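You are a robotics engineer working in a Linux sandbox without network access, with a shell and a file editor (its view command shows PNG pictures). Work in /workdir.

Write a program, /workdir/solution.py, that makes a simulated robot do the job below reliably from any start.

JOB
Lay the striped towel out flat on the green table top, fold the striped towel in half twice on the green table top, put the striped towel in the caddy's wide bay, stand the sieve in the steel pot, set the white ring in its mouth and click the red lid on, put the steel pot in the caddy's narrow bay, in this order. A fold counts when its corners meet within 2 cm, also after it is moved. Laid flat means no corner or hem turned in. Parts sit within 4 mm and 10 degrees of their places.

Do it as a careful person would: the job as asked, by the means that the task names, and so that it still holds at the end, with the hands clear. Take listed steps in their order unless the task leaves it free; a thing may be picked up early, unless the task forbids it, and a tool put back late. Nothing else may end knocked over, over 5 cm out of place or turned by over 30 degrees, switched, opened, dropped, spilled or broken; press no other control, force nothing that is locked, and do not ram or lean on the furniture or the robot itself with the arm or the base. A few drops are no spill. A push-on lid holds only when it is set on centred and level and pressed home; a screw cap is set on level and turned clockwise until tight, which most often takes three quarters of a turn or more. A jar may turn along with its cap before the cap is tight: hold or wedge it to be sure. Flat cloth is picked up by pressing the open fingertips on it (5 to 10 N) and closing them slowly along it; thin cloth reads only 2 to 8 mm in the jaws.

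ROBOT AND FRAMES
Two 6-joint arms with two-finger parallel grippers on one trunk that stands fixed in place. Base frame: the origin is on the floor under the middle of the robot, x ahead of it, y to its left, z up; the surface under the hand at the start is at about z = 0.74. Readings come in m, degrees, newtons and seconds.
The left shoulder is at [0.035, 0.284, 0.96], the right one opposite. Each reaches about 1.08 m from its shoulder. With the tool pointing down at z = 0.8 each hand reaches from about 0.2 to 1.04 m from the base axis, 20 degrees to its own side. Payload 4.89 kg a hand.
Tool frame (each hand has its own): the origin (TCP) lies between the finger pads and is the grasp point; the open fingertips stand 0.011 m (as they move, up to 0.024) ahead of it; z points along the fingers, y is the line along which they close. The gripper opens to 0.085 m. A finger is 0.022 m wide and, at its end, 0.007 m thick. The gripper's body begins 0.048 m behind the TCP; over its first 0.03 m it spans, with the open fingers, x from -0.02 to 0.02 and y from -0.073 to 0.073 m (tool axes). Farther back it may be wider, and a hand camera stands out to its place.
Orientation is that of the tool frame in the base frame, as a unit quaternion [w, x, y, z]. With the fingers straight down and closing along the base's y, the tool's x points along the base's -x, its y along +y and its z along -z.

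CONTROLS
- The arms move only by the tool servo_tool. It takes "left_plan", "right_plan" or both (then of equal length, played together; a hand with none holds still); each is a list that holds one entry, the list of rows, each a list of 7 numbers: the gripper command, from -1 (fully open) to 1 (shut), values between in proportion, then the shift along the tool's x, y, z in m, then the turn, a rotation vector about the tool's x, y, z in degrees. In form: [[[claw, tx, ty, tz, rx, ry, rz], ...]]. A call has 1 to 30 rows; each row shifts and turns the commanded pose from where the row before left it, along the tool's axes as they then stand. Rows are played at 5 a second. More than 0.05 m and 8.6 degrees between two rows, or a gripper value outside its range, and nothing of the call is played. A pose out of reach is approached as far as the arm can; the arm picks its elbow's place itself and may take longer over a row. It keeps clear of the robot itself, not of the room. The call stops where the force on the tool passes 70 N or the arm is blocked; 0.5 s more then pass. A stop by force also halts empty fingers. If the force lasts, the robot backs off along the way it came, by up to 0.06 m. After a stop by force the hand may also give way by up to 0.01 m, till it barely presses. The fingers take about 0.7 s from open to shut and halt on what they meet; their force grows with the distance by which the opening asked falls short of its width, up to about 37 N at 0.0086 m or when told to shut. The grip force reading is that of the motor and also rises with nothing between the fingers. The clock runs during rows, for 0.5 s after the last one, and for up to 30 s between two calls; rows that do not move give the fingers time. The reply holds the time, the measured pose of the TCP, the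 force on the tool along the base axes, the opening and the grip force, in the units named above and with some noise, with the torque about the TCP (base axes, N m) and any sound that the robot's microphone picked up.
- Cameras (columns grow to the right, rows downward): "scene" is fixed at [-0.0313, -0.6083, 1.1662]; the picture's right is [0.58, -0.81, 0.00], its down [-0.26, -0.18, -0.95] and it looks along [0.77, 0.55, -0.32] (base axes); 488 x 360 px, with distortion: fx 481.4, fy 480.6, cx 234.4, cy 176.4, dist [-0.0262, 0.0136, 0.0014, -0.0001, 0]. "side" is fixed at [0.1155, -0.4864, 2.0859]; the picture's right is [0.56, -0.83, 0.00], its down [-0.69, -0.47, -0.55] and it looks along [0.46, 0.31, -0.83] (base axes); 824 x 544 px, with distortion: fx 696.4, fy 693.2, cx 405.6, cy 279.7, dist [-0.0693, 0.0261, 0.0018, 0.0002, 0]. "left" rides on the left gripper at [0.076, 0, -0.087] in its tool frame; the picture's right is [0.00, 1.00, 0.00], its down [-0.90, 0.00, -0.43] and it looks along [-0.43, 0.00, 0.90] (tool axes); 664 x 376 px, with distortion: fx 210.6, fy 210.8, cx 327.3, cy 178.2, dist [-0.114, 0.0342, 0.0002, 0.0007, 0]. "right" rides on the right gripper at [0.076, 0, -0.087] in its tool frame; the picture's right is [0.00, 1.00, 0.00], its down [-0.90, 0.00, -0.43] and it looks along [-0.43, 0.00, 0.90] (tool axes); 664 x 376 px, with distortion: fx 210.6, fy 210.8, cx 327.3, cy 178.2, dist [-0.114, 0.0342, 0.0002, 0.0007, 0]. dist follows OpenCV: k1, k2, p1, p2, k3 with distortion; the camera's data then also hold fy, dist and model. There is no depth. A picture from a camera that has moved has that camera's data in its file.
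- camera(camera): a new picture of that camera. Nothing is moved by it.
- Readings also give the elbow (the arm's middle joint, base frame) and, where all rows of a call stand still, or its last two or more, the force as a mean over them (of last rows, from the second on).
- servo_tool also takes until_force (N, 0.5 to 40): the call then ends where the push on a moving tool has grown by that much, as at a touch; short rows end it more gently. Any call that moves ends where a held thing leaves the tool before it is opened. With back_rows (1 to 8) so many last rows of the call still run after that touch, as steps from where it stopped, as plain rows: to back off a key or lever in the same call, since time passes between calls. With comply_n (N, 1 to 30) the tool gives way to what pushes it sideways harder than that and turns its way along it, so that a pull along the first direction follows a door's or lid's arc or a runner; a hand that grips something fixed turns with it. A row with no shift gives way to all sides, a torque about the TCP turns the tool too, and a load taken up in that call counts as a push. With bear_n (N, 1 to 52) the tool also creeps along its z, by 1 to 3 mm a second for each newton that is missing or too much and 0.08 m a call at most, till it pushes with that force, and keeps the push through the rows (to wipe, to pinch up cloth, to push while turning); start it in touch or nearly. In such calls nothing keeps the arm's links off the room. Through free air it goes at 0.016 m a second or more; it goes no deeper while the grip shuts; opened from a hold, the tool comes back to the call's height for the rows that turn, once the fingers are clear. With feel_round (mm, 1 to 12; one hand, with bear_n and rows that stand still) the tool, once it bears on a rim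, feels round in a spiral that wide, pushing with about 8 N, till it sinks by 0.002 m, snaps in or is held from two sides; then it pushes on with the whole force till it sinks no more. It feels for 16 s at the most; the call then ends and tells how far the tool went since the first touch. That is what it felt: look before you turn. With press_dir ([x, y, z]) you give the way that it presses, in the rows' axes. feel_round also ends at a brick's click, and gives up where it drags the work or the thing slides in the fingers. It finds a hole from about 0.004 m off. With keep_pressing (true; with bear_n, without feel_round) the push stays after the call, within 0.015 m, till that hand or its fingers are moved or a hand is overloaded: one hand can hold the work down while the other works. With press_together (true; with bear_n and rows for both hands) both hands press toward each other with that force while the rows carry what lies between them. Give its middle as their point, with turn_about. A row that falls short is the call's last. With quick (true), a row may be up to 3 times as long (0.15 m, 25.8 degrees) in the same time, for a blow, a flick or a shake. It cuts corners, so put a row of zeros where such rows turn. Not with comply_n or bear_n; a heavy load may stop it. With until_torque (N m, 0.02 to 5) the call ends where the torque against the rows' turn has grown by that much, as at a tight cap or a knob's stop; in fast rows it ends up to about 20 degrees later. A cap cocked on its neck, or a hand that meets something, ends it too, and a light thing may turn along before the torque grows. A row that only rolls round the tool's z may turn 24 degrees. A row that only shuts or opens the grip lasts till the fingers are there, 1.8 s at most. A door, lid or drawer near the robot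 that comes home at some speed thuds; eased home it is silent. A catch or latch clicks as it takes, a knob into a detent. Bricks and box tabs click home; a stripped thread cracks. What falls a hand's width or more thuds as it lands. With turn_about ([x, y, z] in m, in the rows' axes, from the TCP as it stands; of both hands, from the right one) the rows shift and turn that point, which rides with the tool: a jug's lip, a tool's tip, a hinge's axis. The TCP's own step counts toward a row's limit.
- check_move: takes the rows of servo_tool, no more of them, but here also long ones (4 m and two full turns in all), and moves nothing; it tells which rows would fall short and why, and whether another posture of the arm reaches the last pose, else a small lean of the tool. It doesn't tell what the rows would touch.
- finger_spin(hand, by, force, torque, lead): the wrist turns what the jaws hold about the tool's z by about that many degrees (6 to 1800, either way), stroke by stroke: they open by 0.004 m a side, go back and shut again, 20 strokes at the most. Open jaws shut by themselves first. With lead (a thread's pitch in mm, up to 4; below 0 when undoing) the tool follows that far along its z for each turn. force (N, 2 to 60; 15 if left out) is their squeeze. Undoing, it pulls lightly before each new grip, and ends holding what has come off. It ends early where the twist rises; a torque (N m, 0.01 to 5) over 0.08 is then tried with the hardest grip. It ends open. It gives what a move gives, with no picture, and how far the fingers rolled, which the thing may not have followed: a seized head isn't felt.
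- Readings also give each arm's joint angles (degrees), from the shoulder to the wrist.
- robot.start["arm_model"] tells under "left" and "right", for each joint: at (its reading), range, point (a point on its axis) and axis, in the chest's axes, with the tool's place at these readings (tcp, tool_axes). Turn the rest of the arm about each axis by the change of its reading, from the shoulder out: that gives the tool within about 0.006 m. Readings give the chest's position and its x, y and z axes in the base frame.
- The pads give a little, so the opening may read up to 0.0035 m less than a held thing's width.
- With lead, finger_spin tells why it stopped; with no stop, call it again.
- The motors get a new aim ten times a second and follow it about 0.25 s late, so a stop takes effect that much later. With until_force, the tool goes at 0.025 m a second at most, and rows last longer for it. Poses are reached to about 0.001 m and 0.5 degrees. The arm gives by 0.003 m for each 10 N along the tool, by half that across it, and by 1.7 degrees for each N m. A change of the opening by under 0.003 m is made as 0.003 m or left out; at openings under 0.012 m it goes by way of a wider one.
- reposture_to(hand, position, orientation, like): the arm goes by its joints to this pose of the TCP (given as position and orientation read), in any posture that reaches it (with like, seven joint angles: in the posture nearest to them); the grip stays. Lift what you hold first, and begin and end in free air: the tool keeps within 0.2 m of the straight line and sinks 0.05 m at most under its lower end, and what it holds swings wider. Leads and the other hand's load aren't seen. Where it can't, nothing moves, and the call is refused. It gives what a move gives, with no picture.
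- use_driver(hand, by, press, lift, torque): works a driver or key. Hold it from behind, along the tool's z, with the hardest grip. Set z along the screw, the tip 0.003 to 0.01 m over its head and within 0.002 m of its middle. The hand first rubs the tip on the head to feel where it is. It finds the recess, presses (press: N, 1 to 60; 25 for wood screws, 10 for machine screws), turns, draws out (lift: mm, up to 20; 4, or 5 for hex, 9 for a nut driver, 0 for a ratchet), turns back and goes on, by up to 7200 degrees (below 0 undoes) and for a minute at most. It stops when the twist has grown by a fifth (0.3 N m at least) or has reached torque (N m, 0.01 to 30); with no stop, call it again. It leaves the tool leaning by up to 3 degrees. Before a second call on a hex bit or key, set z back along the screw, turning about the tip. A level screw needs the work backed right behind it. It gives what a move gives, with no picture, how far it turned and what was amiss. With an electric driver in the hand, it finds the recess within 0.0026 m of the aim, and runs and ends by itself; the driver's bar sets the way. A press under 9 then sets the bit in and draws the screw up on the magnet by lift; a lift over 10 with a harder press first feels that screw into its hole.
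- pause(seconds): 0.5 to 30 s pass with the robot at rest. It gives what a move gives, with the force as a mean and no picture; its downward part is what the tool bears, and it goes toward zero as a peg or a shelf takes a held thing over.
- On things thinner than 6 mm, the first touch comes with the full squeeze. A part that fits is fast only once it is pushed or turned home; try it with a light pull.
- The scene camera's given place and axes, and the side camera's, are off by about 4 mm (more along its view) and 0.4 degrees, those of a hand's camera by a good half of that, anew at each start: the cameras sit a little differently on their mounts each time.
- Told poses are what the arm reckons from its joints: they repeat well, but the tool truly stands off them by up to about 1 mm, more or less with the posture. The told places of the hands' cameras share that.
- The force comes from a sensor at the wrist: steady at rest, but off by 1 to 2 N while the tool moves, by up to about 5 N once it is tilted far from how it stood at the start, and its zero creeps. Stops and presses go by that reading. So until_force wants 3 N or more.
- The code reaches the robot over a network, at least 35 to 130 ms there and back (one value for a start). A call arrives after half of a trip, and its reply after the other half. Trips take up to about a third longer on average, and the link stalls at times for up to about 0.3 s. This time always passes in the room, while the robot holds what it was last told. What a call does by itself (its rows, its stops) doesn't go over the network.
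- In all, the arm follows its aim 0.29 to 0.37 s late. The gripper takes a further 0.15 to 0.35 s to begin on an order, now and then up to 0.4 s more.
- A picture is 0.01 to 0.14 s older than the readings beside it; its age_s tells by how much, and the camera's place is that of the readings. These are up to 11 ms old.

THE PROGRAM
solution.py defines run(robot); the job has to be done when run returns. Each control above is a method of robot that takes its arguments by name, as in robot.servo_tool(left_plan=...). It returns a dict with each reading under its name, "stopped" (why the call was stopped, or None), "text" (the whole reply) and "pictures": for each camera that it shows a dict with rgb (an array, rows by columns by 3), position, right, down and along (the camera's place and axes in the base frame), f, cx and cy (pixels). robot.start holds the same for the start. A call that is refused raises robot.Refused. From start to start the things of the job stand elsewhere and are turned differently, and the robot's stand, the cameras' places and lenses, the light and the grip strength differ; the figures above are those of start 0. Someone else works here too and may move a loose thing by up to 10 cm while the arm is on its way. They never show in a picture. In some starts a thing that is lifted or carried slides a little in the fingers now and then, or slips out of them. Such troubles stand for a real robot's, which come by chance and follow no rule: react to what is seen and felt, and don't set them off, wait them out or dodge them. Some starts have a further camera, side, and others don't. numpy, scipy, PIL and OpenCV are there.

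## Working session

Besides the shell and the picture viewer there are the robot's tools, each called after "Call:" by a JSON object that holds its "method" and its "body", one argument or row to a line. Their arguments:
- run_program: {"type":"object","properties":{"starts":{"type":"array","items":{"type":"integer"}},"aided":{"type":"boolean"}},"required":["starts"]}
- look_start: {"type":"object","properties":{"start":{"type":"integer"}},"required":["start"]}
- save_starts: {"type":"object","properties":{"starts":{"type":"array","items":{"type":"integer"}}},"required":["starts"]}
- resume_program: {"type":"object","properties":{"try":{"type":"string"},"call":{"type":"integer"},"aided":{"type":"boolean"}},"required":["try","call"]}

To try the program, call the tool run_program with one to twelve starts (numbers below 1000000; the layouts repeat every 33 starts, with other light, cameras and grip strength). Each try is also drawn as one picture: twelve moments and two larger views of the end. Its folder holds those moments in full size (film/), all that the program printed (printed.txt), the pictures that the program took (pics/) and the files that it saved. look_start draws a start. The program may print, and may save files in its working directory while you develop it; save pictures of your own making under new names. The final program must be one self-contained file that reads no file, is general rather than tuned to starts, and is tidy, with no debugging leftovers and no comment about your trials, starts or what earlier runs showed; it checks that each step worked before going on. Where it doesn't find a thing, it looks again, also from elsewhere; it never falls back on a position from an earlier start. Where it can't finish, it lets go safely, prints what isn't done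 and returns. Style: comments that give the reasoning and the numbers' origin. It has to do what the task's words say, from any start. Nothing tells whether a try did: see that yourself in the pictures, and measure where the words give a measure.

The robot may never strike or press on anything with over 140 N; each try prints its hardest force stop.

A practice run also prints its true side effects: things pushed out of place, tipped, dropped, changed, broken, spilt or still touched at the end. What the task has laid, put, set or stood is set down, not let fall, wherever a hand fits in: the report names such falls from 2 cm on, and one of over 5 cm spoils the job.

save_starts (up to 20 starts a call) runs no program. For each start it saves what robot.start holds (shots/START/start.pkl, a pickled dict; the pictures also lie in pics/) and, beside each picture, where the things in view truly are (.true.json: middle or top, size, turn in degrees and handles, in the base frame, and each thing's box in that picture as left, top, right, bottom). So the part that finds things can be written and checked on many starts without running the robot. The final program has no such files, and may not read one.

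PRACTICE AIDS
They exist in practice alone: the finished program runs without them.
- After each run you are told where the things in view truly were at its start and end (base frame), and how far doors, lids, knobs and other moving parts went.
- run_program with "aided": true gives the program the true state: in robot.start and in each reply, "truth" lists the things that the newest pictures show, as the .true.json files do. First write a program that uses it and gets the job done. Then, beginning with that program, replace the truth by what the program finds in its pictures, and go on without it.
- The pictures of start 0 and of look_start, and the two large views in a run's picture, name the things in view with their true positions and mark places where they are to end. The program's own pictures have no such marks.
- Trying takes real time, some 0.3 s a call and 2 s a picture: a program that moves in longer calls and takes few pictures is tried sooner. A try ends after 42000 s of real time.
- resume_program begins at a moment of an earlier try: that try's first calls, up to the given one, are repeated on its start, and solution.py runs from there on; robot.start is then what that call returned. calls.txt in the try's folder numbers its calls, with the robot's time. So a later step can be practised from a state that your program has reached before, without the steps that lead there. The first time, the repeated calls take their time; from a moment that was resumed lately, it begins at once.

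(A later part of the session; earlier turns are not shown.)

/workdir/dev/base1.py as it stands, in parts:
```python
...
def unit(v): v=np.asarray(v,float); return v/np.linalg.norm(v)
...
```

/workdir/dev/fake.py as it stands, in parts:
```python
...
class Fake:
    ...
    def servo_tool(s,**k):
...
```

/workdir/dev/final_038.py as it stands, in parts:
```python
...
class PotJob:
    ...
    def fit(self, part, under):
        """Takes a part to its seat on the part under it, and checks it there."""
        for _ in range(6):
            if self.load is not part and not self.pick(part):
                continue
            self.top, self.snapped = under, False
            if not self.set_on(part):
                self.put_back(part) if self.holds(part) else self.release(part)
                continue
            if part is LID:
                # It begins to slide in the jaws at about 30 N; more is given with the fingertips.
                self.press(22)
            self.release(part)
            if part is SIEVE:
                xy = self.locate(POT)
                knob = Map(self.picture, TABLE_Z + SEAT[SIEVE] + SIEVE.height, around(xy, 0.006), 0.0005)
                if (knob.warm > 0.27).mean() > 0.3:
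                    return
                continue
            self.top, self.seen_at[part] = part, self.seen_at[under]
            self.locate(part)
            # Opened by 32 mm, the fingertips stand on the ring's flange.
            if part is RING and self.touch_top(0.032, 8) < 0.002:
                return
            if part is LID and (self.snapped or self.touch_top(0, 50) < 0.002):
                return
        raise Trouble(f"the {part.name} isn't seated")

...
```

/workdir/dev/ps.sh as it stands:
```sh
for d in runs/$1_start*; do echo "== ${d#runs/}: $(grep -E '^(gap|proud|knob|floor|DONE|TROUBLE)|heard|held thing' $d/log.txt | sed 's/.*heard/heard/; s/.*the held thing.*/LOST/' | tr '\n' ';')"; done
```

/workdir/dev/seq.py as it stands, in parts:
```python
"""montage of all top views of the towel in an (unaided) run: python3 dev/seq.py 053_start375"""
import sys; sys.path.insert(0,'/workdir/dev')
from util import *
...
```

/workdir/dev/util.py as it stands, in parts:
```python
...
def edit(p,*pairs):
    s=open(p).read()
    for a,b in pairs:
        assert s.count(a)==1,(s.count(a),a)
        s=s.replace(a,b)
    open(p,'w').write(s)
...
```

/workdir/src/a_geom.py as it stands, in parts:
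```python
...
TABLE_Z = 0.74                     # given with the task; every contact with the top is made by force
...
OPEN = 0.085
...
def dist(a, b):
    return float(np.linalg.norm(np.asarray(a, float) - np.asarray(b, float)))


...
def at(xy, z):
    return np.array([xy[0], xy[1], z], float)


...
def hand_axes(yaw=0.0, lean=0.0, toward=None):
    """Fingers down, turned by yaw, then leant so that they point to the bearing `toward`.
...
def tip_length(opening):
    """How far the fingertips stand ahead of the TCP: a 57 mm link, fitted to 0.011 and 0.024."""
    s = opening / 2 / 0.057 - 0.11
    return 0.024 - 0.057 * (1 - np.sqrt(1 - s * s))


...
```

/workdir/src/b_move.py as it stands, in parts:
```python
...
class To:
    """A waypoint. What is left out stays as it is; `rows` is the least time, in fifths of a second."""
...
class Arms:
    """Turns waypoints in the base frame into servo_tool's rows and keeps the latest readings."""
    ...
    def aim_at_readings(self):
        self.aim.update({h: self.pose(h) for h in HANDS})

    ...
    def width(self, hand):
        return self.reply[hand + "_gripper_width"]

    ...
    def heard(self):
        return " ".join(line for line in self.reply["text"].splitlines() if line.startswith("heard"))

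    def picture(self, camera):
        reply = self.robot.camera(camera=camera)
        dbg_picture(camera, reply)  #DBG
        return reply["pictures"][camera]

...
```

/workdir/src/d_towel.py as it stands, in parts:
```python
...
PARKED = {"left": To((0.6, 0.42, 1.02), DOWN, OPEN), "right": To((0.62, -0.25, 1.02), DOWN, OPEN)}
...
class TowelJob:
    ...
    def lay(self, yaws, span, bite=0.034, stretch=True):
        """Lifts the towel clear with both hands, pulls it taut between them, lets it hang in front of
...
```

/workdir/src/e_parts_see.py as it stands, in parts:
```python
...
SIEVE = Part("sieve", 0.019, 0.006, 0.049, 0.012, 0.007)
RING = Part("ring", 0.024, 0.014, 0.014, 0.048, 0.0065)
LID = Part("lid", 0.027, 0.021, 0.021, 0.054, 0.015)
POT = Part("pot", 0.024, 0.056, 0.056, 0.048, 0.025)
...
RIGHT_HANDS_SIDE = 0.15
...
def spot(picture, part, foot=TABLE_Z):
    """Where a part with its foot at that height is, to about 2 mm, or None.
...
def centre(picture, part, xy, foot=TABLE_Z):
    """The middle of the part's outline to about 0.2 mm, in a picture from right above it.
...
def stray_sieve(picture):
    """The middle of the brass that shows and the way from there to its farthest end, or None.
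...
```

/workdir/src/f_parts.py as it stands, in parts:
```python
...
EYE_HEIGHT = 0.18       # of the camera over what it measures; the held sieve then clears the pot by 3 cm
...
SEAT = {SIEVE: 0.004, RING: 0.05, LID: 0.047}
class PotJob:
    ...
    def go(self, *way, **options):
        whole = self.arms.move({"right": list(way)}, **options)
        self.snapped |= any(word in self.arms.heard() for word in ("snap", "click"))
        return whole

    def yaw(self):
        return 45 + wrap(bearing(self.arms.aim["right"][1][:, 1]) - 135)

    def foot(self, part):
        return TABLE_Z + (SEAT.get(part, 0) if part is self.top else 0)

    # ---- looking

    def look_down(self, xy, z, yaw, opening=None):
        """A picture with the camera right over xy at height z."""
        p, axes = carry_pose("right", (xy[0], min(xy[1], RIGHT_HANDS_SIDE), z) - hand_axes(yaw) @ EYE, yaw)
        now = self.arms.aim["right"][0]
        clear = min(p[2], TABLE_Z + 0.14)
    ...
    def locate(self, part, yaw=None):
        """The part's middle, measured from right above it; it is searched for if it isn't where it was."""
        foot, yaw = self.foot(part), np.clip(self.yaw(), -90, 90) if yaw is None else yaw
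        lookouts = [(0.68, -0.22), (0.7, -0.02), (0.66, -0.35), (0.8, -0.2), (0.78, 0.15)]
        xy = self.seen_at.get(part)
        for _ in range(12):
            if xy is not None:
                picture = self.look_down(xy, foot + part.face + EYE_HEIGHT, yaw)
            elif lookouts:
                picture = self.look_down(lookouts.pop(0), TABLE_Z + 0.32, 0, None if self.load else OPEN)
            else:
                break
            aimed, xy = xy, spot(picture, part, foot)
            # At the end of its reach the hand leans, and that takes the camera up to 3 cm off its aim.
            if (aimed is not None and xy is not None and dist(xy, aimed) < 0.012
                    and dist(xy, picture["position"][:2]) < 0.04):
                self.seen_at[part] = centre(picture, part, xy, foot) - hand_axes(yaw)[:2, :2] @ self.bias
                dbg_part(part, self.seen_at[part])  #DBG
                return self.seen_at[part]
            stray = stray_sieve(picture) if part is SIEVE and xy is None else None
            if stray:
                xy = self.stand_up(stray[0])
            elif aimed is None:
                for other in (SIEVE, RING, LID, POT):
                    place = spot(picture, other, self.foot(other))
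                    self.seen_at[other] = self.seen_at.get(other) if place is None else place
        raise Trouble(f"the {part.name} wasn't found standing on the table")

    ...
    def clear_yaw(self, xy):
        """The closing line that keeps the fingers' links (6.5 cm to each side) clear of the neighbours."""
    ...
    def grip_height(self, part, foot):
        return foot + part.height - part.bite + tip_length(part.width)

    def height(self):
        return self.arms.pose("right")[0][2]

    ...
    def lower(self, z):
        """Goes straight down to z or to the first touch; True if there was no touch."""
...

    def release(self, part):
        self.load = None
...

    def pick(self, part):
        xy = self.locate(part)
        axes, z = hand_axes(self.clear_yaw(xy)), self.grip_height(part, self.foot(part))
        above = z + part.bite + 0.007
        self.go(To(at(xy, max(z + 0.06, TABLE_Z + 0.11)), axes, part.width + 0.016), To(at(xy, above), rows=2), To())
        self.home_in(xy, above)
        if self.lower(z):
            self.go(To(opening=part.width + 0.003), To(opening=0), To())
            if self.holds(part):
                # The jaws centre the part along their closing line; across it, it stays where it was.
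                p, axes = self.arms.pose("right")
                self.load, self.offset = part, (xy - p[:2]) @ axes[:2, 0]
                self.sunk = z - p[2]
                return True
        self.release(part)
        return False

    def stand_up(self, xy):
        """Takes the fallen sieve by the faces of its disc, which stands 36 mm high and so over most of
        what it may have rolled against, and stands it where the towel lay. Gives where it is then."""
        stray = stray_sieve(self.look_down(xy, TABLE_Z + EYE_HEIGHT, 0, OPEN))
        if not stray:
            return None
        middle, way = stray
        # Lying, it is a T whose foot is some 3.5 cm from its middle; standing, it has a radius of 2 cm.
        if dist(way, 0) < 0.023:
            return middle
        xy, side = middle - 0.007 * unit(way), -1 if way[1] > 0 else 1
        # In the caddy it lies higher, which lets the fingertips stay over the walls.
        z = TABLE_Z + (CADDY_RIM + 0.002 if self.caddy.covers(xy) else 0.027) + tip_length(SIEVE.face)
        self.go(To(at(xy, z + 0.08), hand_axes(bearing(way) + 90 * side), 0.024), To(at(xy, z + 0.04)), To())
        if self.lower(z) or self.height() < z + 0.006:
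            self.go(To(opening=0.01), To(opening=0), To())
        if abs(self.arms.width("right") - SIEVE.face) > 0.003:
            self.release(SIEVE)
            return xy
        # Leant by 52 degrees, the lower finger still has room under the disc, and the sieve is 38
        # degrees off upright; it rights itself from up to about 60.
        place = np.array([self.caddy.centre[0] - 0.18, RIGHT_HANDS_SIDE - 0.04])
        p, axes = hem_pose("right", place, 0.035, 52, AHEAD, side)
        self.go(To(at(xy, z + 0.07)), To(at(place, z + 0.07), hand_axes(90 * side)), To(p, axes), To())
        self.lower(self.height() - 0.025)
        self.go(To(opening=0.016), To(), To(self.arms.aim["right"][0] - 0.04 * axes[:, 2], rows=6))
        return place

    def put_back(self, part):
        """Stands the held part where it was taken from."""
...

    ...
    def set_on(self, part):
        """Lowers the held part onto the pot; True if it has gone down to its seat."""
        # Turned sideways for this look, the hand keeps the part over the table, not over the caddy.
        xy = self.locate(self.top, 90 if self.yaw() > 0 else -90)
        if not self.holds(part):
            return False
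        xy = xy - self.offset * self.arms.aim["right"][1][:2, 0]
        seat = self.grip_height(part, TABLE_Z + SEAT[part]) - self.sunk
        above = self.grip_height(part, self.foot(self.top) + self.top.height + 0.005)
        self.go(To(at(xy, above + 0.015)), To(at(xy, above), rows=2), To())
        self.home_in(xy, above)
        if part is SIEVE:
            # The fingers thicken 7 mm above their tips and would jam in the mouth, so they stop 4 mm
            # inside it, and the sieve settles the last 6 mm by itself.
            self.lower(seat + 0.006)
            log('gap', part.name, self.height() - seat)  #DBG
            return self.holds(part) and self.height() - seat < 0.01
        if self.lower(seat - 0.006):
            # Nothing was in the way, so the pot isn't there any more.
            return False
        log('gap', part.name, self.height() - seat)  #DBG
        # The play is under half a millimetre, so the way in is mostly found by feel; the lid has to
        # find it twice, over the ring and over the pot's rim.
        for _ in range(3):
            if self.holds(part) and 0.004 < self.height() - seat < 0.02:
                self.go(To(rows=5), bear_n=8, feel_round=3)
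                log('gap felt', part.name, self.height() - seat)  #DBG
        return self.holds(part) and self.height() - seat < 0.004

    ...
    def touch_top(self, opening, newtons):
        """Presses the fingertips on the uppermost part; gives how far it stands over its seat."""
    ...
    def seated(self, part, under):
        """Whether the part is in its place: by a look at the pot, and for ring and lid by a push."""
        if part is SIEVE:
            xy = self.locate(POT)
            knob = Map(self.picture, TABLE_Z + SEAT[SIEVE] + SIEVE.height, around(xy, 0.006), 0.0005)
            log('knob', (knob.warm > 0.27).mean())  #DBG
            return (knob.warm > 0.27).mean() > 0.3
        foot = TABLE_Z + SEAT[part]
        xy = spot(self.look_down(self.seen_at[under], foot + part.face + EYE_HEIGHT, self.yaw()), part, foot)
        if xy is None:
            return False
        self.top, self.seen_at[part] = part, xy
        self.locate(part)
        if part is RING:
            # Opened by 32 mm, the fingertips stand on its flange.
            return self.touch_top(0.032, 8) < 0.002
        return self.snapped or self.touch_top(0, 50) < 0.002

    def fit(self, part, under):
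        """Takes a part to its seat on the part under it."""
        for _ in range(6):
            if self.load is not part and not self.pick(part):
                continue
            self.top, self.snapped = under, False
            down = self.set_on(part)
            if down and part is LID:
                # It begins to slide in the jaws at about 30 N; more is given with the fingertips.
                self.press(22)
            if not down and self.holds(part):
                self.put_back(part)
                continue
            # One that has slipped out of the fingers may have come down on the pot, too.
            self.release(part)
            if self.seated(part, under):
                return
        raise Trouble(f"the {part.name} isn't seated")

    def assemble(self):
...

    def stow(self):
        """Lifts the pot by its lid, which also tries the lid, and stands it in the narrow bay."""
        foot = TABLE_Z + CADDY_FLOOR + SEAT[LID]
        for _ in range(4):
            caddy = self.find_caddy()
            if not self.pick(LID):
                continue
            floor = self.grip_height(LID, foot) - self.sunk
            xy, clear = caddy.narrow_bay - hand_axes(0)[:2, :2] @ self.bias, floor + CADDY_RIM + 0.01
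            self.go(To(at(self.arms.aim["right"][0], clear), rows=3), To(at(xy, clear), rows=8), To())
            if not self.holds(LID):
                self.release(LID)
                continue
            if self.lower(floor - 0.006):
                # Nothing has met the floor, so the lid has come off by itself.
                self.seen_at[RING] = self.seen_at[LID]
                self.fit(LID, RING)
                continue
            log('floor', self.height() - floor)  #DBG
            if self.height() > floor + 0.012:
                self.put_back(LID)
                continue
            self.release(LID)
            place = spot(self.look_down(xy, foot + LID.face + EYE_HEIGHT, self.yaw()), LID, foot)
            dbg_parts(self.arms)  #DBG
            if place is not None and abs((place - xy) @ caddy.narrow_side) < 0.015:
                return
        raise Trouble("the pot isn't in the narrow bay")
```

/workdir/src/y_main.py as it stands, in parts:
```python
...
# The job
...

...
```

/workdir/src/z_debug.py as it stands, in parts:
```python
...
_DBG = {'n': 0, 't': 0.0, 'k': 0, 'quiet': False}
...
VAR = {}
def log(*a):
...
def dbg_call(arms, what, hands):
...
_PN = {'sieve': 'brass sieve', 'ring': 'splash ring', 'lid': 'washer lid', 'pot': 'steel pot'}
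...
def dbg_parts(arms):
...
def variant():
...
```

```bash
cd /workdir; cat src/c_see.py | sed -n 1,140p; cat dev/util.py; cat dev/build.py
```

```text
# ----------------------------------------------------------------------------------------------
# Seeing the table: a hand camera's picture is redrawn as a map of a level plane.
# ----------------------------------------------------------------------------------------------

# Where the open gripper stands in its own camera's picture (left half; the right is its mirror).
OWN_FINGER = np.array([(0, 376), (0, 362), (122, 262), (172, 246), (226, 198), (263, 198),
                       (263, 252), (246, 292), (262, 303), (332, 303), (332, 376)])


def disc(radius_px):
    size = 2 * int(round(radius_px)) + 1
    return cv2.getStructuringElement(cv2.MORPH_ELLIPSE, (size, size))


def grow(mask, radius_px):
    return cv2.dilate(mask.astype(np.uint8), disc(radius_px)) > 0


def shrink(mask, radius_px):
    return cv2.erode(mask.astype(np.uint8), disc(radius_px)) > 0


def blobs(mask, least_px):
    count, labels, stats, _ = cv2.connectedComponentsWithStats(mask.astype(np.uint8))
    return [labels == i for i in range(1, count) if stats[i, cv2.CC_STAT_AREA] >= least_px]


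def outline(mask):
    """The (row, column) pixels round the mask's largest blob."""
    contours, _ = cv2.findContours(mask.astype(np.uint8), cv2.RETR_EXTERNAL, cv2.CHAIN_APPROX_NONE)
    return max(contours, key=cv2.contourArea)[:, 0, ::-1]


def filled(mask):
    out = np.zeros(mask.shape, np.uint8)
    contours, _ = cv2.findContours(mask.astype(np.uint8), cv2.RETR_EXTERNAL, cv2.CHAIN_APPROX_NONE)
    cv2.drawContours(out, contours, -1, 1, -1)
    return out > 0


class Map:
    """A picture redrawn on the plane at height z; rows run along x, columns along y.

    Colours are judged by logarithms of channel ratios, taken relative to the table's own colour,
    which drops out brightness, shadows and the camera's colour cast.
    """

    def __init__(self, picture, z=TABLE_Z + 0.002, box=(0.5, 1.26, -0.56, 0.86), cell=0.002, jaws_open=True):
        self.origin, self.cell = np.array([box[0], box[2]]), cell
        self.eye = np.asarray(picture["position"], float)
        xs, ys = np.arange(box[0], box[1], cell), np.arange(box[2], box[3], cell)
        self.xy = np.stack(np.meshgrid(xs, ys, indexing="ij"), -1)
        points = np.dstack([self.xy, np.full(self.xy.shape[:2], z)])
        uv = np.nan_to_num(project(picture, points), nan=-9).astype(np.float32)
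        rgb = picture["rgb"]
        free = np.ones(rgb.shape[:2], np.uint8)
        mirror = np.array([rgb.shape[1] - 9, 0]) + OWN_FINGER * [-1, 1]
        for side in (OWN_FINGER, mirror) if jaws_open else ():
            cv2.fillPoly(free, [side.astype(np.int32)], 0)
        self.seen = shrink(cv2.remap(free, uv, None, cv2.INTER_NEAREST), 1)
        self.rgb = cv2.remap(rgb, uv, None, cv2.INTER_LINEAR)
        green, warm, light = self.tones(self.rgb)
        g, w, li = self.tones(rgb)
        top = (g > 0.1) & (w < 0.25) & (li > np.log(50)) & (free > 0)
        if top.sum() < 500:
            top = free > 0
        self.green = green / max(np.median(g[top]), 0.1)    # 1 on the table, 0 on grey and blue
        self.warm = warm - np.median(w[top])                # red over blue
        self.light = light - np.median(li[top])
        self.table = self.seen & (self.green > 0.5) & (np.abs(self.warm) < 0.27)
        self.brass = (self.green > 0.55) & (self.warm > 0.27)
        self.red = (self.green < -1.2) & (self.warm > 0.7)

    @staticmethod
    def tones(rgb):
        r, g, b = np.moveaxis(np.log(cv2.GaussianBlur(rgb.astype(np.float32), (0, 0), 0.6) + 4), -1, 0)
        return g - (r + b) / 2, r - b, (r + g + b) / 3

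    def px(self, metres):
        return metres / self.cell

    def place(self, pixels):
        return self.origin + np.asarray(pixels) * self.cell

    def sample(self, layer, xy):
        """The layer's values at places (any shape, last axis x and y)."""
        i = np.rint((np.asarray(xy) - self.origin) / self.cell).astype(int)
        return layer[np.clip(i[..., 0], 0, layer.shape[0] - 1), np.clip(i[..., 1], 0, layer.shape[1] - 1)]

    def cloth(self):
        """What is white or blue, or a stain on white; specks and lines under 4 mm are left out."""
        # Stains are as warm as wood or yellow cloth, but under 4 cm across.
        others = blobs(self.seen & (self.warm > 0.36), 0.0015 / self.cell ** 2)
        cloth = ((self.green < 0.5) | (self.light > 0.4) | (self.warm < -0.33)) & self.seen & (self.light > -0.75)
        if others:
            cloth &= ~grow(np.any(others, 0), self.px(0.002))
        return grow(shrink(cloth, self.px(0.002)), self.px(0.002)) & cloth

    def front_edge(self, y):
        """The x of the table's front edge near y. The camera has to be over the table: from in front,
        the edge's face and the shelf below it would be taken for the top."""
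        top = self.top() & self.table & (np.abs(self.xy[..., 1] - y) < 0.2)
        return float(np.percentile(self.xy[top.argmax(0), 0, 0][top.any(0)], 30)) - self.cell / 2

    def top(self):
        """The table top with all that stands on it: the hull of the large green patches."""
        patches = blobs(shrink(self.table, self.px(0.006)), 0.01 / self.cell ** 2)
        out = np.zeros(self.table.shape, np.uint8)
        if patches:
            points = np.argwhere(grow(np.any(patches, 0), self.px(0.006)))[:, ::-1]
            cv2.fillConvexPoly(out, cv2.convexHull(points.astype(np.int32)), 1)
        return out > 0


# ----------------------------------------------------------------------------------------------
# Seeing the towel
# ----------------------------------------------------------------------------------------------

# Measured on the flat towel: its size, and the band that holds the two blue stripes, as distances
# from a short hem.
TOWEL_LONG, TOWEL_SHORT = 0.40, 0.27
STRIPES = (0.025, 0.053)


def patch(us, vs):
    return np.array([(u, v) for u in us for v in vs]) / 1000


class Corner:
    """A corner of the towel, with the directions in which its short and its long hem leave it."""

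    def __init__(self, xy, short, long, score):
        self.xy, self.short, self.long, self.score = xy, short, long, score
        self.inward = unit(short + long)


class Towel:
    """The towel's silhouette in a map: the blob of cloth that has most blue."""

    def __init__(self, view):
import json,glob,pickle,cv2,numpy as np,os
def load_src(*names):
    g={}
    for n in names: exec(compile(open('/workdir/src/'+n).read(),n,'exec'),g)
    return g
def loadpic(f):
    c=json.load(open(f[:-4]+'.json')); c={k:(np.array(v) if isinstance(v,list) else v) for k,v in c.items()}
    c['rgb']=cv2.imread(f)[:,:,::-1].copy(); return c
def tile(ims,cols):
    H=max(i.shape[0] for i in ims);W=max(i.shape[1] for i in ims); t=[]
    for i in ims: c=np.zeros((H,W,3),np.uint8); c[:i.shape[0],:i.shape[1]]=i; t.append(c)
    while len(t)%cols: t.append(np.zeros((H,W,3),np.uint8))
    return np.vstack([np.hstack(t[i:i+cols]) for i in range(0,len(t),cols)])
def edit(p,*pairs):
    s=open(p).read()
    for a,b in pairs:
        assert s.count(a)==1,(s.count(a),a)
        s=s.replace(a,b)
    open(p,'w').write(s)
def picfile(d,n):
    cams=[int(l.split()[0]) for l in open(d+'/calls.txt') if 'camera' in l]
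    pics=sorted(f for f in glob.glob(d+'/pics/*.png') if '/000_' not in f)
    return pics[cams.index(n)-len(cams)]
import sys,re
final='final' in sys.argv
main=[a for a in sys.argv[1:] if a.endswith('.py')] or ['src/y_main.py']
import glob
parts=sorted(f for f in glob.glob('/workdir/src/[0a-x]_*.py'))+main+([] if final else ['/workdir/src/z_debug.py'])
s=''
for f in parts:
    t=open(f).read()
    if final: t=''.join(l for l in t.splitlines(True) if not l.rstrip().endswith('#DBG'))
    s+=t.rstrip('\n')+'\n\n\n'
s=s.rstrip('\n')+'\n'
compile(s,'solution.py','exec'); open('/workdir/solution.py','w').write(s); print(len(s.splitlines()),'lines')
```

```bash
cd /workdir; cp src/f_parts.py dev/f_parts_056.py; cat > /tmp/ed.py <<'E'
import sys; sys.path.insert(0,'/workdir/dev')
from util import edit
edit('/workdir/src/f_parts.py',
("""        self.snapped |= any(word in self.arms.heard() for word in ("snap", "click"))
        return whole
""","""        self.snapped |= any(word in self.arms.heard() for word in ("snap", "click"))
        if self.arms.width("right") < 0.002:
            self.load = None
        return whole
"""),
("""    def foot(self, part):
        return TABLE_Z + (SEAT.get(part, 0) if part is self.top else 0)
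""","""    def foot(self, part):
        return TABLE_Z + (SEAT.get(part, 0) if part is self.top else 0)

    def side(self, part):
        \"\"\"The yaw for bringing this part to the pot. With the camera over the pot, the hand is then
        beside it on the part's own side: the way is short, and over the table instead of the caddy.\"\"\"
        xy = self.seen_at.get(part)
        return 90 if xy is None or xy[1] > self.seen_at[POT][1] else -90
"""),
("""                xy = self.stand_up(stray[0])
""","""                xy = self.retrieve(stray[0])
"""),
("""    def pick(self, part):
        xy = self.locate(part)
        axes, z = hand_axes(self.clear_yaw(xy)), self.grip_height(part, self.foot(part))
""","""    def pick(self, part, yaw=None):
        return self.grasp(part, self.locate(part, yaw), self.foot(part))

    def grasp(self, part, xy, foot):
        axes, z = hand_axes(self.clear_yaw(xy)), self.grip_height(part, foot)
"""),
("""    def stand_up(self, xy):
        \"\"\"Takes the fallen sieve by the faces of its disc, which stands 36 mm high and so over most of
        what it may have rolled against, and stands it where the towel lay. Gives where it is then.\"\"\"
        stray = stray_sieve(self.look_down(xy, TABLE_Z + EYE_HEIGHT, 0, OPEN))
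        if not stray:
            return None
        middle, way = stray
        # Lying, it is a T whose foot is some 3.5 cm from its middle; standing, it has a radius of 2 cm.
        if dist(way, 0) < 0.023:
            return middle
        xy, side = middle - 0.007 * unit(way), -1 if way[1] > 0 else 1
""","""    def retrieve(self, xy):
        \"\"\"Stands a sieve that has fallen near xy on the bare table where the towel lay, unless it is
        on the table and upright already. Gives where to look for it then.\"\"\"
        stray = stray_sieve(self.look_down(xy, TABLE_Z + EYE_HEIGHT, 0, OPEN))
        if not stray:
            return None
        middle, way = stray
        if dist(middle, xy) > 0.01 or spot(self.picture, SIEVE) is not None:
            return middle
        place = np.array([self.caddy.centre[0] - 0.18, RIGHT_HANDS_SIDE - 0.04])
        # Lying, it is a T whose foot is some 3.5 cm from its middle; standing, it has a radius of 2 cm.
        if dist(way, 0) > 0.023:
            return place if self.stand_up(middle, way, place) else middle
        # It stands in the caddy or on another part. Shut fingertips feel how high its knob is.
        self.go(To(at(middle, TABLE_Z + 0.14), opening=0), To(rows=3))
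        self.lower(self.grip_height(SIEVE, TABLE_Z))
        if not self.grasp(SIEVE, middle, self.height() - tip_length(0) - SIEVE.height):
            return middle
        self.seen_at[SIEVE] = place
        self.put_back(SIEVE)
        return place

    def stand_up(self, middle, way, place):
        \"\"\"Takes the lying sieve by the faces of its disc, which stands 36 mm high and so over most of
        what it may have rolled against, and sets it on its foot at `place`. True if it was gripped.\"\"\"
        xy, side = middle - 0.007 * unit(way), -1 if way[1] > 0 else 1
"""),
("""            self.release(SIEVE)
            return xy
""","""            self.release(SIEVE)
            return False
"""),
("""        place = np.array([self.caddy.centre[0] - 0.18, RIGHT_HANDS_SIDE - 0.04])
        p, axes = hem_pose""","""        p, axes = hem_pose"""),
("""0.04 * axes[:, 2], rows=6))
        return place
""","""0.04 * axes[:, 2], rows=6))
        return True
"""),
("""        # Turned sideways for this look, the hand keeps the part over the table, not over the caddy.
        xy = self.locate(self.top, 90 if self.yaw() > 0 else -90)
""","""        xy = self.locate(self.top, self.side(part))
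"""),
("""        if part is RING:
            # Opened by 32 mm, the fingertips stand on its flange.
            return self.touch_top(0.032, 8) < 0.002
        return self.snapped or self.touch_top(0, 50) < 0.002
""","""        if part is LID:
            return self.snapped or self.touch_top(0, 50) < 0.002
        # Opened by 32 mm, the fingertips stand on the ring's flange. The bare rim of the pot looks
        # much the same from above, but is 8 mm lower.
        proud = self.touch_top(0.032, 8)
        if proud < -0.004:
            self.top, self.seen_at[RING] = under, None
        return -0.004 <= proud < 0.002
"""),
("""            if self.load is not part and not self.pick(part):
""","""            if not self.pick(part, self.side(part)):
"""),
("""            if self.lower(floor - 0.006):
""","""            if self.lower(floor - 0.015):
"""),
)
E
python3 /tmp/ed.py; grep -n "self.load" src/f_parts.py; sed -n '/def fit/,$p' src/f_parts.py
```

```text
19:        self.picture = self.load = None
27:            self.load = None
50:        self.go(*rise, To(p, axes, opening), To(), quick=not self.load)
78:                picture = self.look_down(lookouts.pop(0), TABLE_Z + 0.32, 0, None if self.load else OPEN)
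147:        self.load = None
165:                self.load, self.offset = part, (xy - p[:2]) @ axes[:2, 0]
221:        if self.load:
222:            self.put_back(self.load)
    def fit(self, part, under):
        """Takes a part to its seat on the part under it."""
        for _ in range(6):
            if not self.pick(part, self.side(part)):
                continue
            self.top, self.snapped = under, False
            down = self.set_on(part)
            if down and part is LID:
                # It begins to slide in the jaws at about 30 N; more is given with the fingertips.
                self.press(22)
            if not down and self.holds(part):
                self.put_back(part)
                continue
            # One that has slipped out of the fingers may have come down on the pot, too.
            self.release(part)
            if self.seated(part, under):
                return
        raise Trouble(f"the {part.name} isn't seated")

    def assemble(self):
        self.find_caddy()
        self.calibrate()
        for part, under in ((SIEVE, POT), (RING, POT), (LID, RING)):
            self.fit(part, under)
            dbg_parts(self.arms)  #DBG

    def stow(self):
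        """Lifts the pot by its lid, which also tries the lid, and stands it in the narrow bay."""
        foot = TABLE_Z + CADDY_FLOOR + SEAT[LID]
        for _ in range(4):
            caddy = self.find_caddy()
            if not self.pick(LID):
                continue
            floor = self.grip_height(LID, foot) - self.sunk
            xy, clear = caddy.narrow_bay - hand_axes(0)[:2, :2] @ self.bias, floor + CADDY_RIM + 0.01
            self.go(To(at(self.arms.aim["right"][0], clear), rows=3), To(at(xy, clear), rows=8), To())
            if not self.holds(LID):
                self.release(LID)
                continue
            if self.lower(floor - 0.015):
                # Nothing has met the floor, so the lid has come off by itself.
                self.seen_at[RING] = self.seen_at[LID]
                self.fit(LID, RING)
                continue
            log('floor', self.height() - floor)  #DBG
            if self.height() > floor + 0.012:
                self.put_back(LID)
                continue
            self.release(LID)
            place = spot(self.look_down(xy, foot + LID.face + EYE_HEIGHT, self.yaw()), LID, foot)
            dbg_parts(self.arms)  #DBG
            if place is not None and abs((place - xy) @ caddy.narrow_side) < 0.015:
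                return
        raise Trouble("the pot isn't in the narrow bay")
```

```bash
cd /workdir; cat > /tmp/ed.py <<'E'
import sys; sys.path.insert(0,'/workdir/dev')
from util import edit
edit('/workdir/src/f_parts.py',
("""            if not self.pick(part, self.side(part)):
""","""            if self.load is not part and not self.pick(part, self.side(part)):
"""))
E
python3 /tmp/ed.py
cat > dev/p8.py <<'E'
def run(robot):
    VAR.update(variant()); _DBG['notowel']=True
    arms = Arms(robot); pot = PotJob(arms)
    arms.move({"left":[PARKED["left"]]},quick=True)
    todo=dict(VAR['drops']); count={}; stage={'stow':False}
    plain=arms.move
    def move(ways, **o):
        name=pot.load and ('pot' if stage['stow'] else pot.load.name)
        if name in todo and not o.get('until_force') and not o.get('bear_n') and dist(ways['right'][0].p if ways['right'][0].p is not None else arms.aim['right'][0], arms.aim['right'][0])>0.01:
            k,frac=todo[name]; count[name]=count.get(name,0)+1
            if count[name]==k:
                del todo[name]
                rows=arms.rows(ways,False)['right']; n=max(1,int(frac*len(rows)))
                rows=(rows+[[1,0,0,0,0,0,0]]*3)[:n+3][:27]
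                for r in rows[-3:]: r[0]=1-2*(pot.load.width+0.02)/OPEN
                rows+=[[rows[-1][0],0,0,0,0,0,0]]*3
                arms.reply=robot.servo_tool(right_plan=[rows]); dbg_call(arms,'DROPPING '+name,['right'])
                arms.reply=robot.servo_tool(right_plan=[[[1,0,0,0,0,0,0]]*2]); dbg_call(arms,'shut',['right'])
                arms.opening['right']=0.0; arms.aim_at_readings()
                for c in ('right','scene'):
                    arms.picture(c); t=_DBG['truth'].get(_PN[name])
                    if t: break
                log('DROP',name,t and (t['centre'],t['tilt']))
                return False
        return plain(ways, **o)
    arms.move=move
    try:
        pot.assemble(); stage['stow']=True
        pot.stow(); log('DONE')
    except Trouble as e: log('TROUBLE',e); dbg_parts(arms)
E
python3 - <<'E'
import json,random
random.seed(3); V=[]
for i in range(12):
    d={}
    for p in ('sieve','ring','lid'):
        d[p]=[1,round(random.uniform(0.15,0.95),2)] if random.random()<0.7 else [2,round(random.uniform(0.05,0.5),2)]
    d['pot']=[1,round(random.uniform(0.1,0.9),2)]
    V.append({'drops':d})
json.dump(V,open('/tmp/var.json','w')); print(V)
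E
echo 0 > /tmp/ctr; chmod 666 /tmp/ctr /tmp/var.json; python3 dev/build.py dev/p8.py; sed -i 's/floor|DONE/floor|DROP|DONE/' dev/ps.sh
```

```text
[{'drops': {'sieve': [1, 0.59], 'ring': [1, 0.63], 'lid': [1, 0.2], 'pot': [1, 0.11]}}, {'drops': {'sieve': [2, 0.17], 'ring': [1, 0.95], 'lid': [1, 0.82], 'pot': [1, 0.48]}}, {'drops': {'sieve': [1, 0.27], 'ring': [1, 0.84], 'lid': [1, 0.74], 'pot': [1, 0.64]}}, {'drops': {'sieve': [1, 0.76], 'ring': [1, 0.39], 'lid': [1, 0.84], 'pot': [1, 0.48]}}, {'drops': {'sieve': [2, 0.45], 'ring': [2, 0.46], 'lid': [1, 0.79], 'pot': [1, 0.46]}}, {'drops': {'sieve': [2, 0.45], 'ring': [1, 0.26], 'lid': [1, 0.92], 'pot': [1, 0.45]}}, {'drops': {'sieve': [1, 0.39], 'ring': [1, 0.46], 'lid': [1, 0.62], 'pot': [1, 0.57]}}, {'drops': {'sieve': [2, 0.36], 'ring': [2, 0.44], 'lid': [2, 0.35], 'pot': [1, 0.23]}}, {'drops': {'sieve': [2, 0.48], 'ring': [2, 0.31], 'lid': [2, 0.15], 'pot': [1, 0.77]}}, {'drops': {'sieve': [1, 0.38], 'ring': [1, 0.83], 'lid': [2, 0.09], 'pot': [1, 0.74]}}, {'drops': {'sieve': [1, 0.27], 'ring': [1, 0.77], 'lid': [2, 0.07], 'pot': [1, 0.59]}}, {'drops': {'sieve': [1, 0.72], 'ring': [1, 0.85], 'lid': [2, 0.28], 'pot': [1, 0.9]}}]
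2093 lines
```

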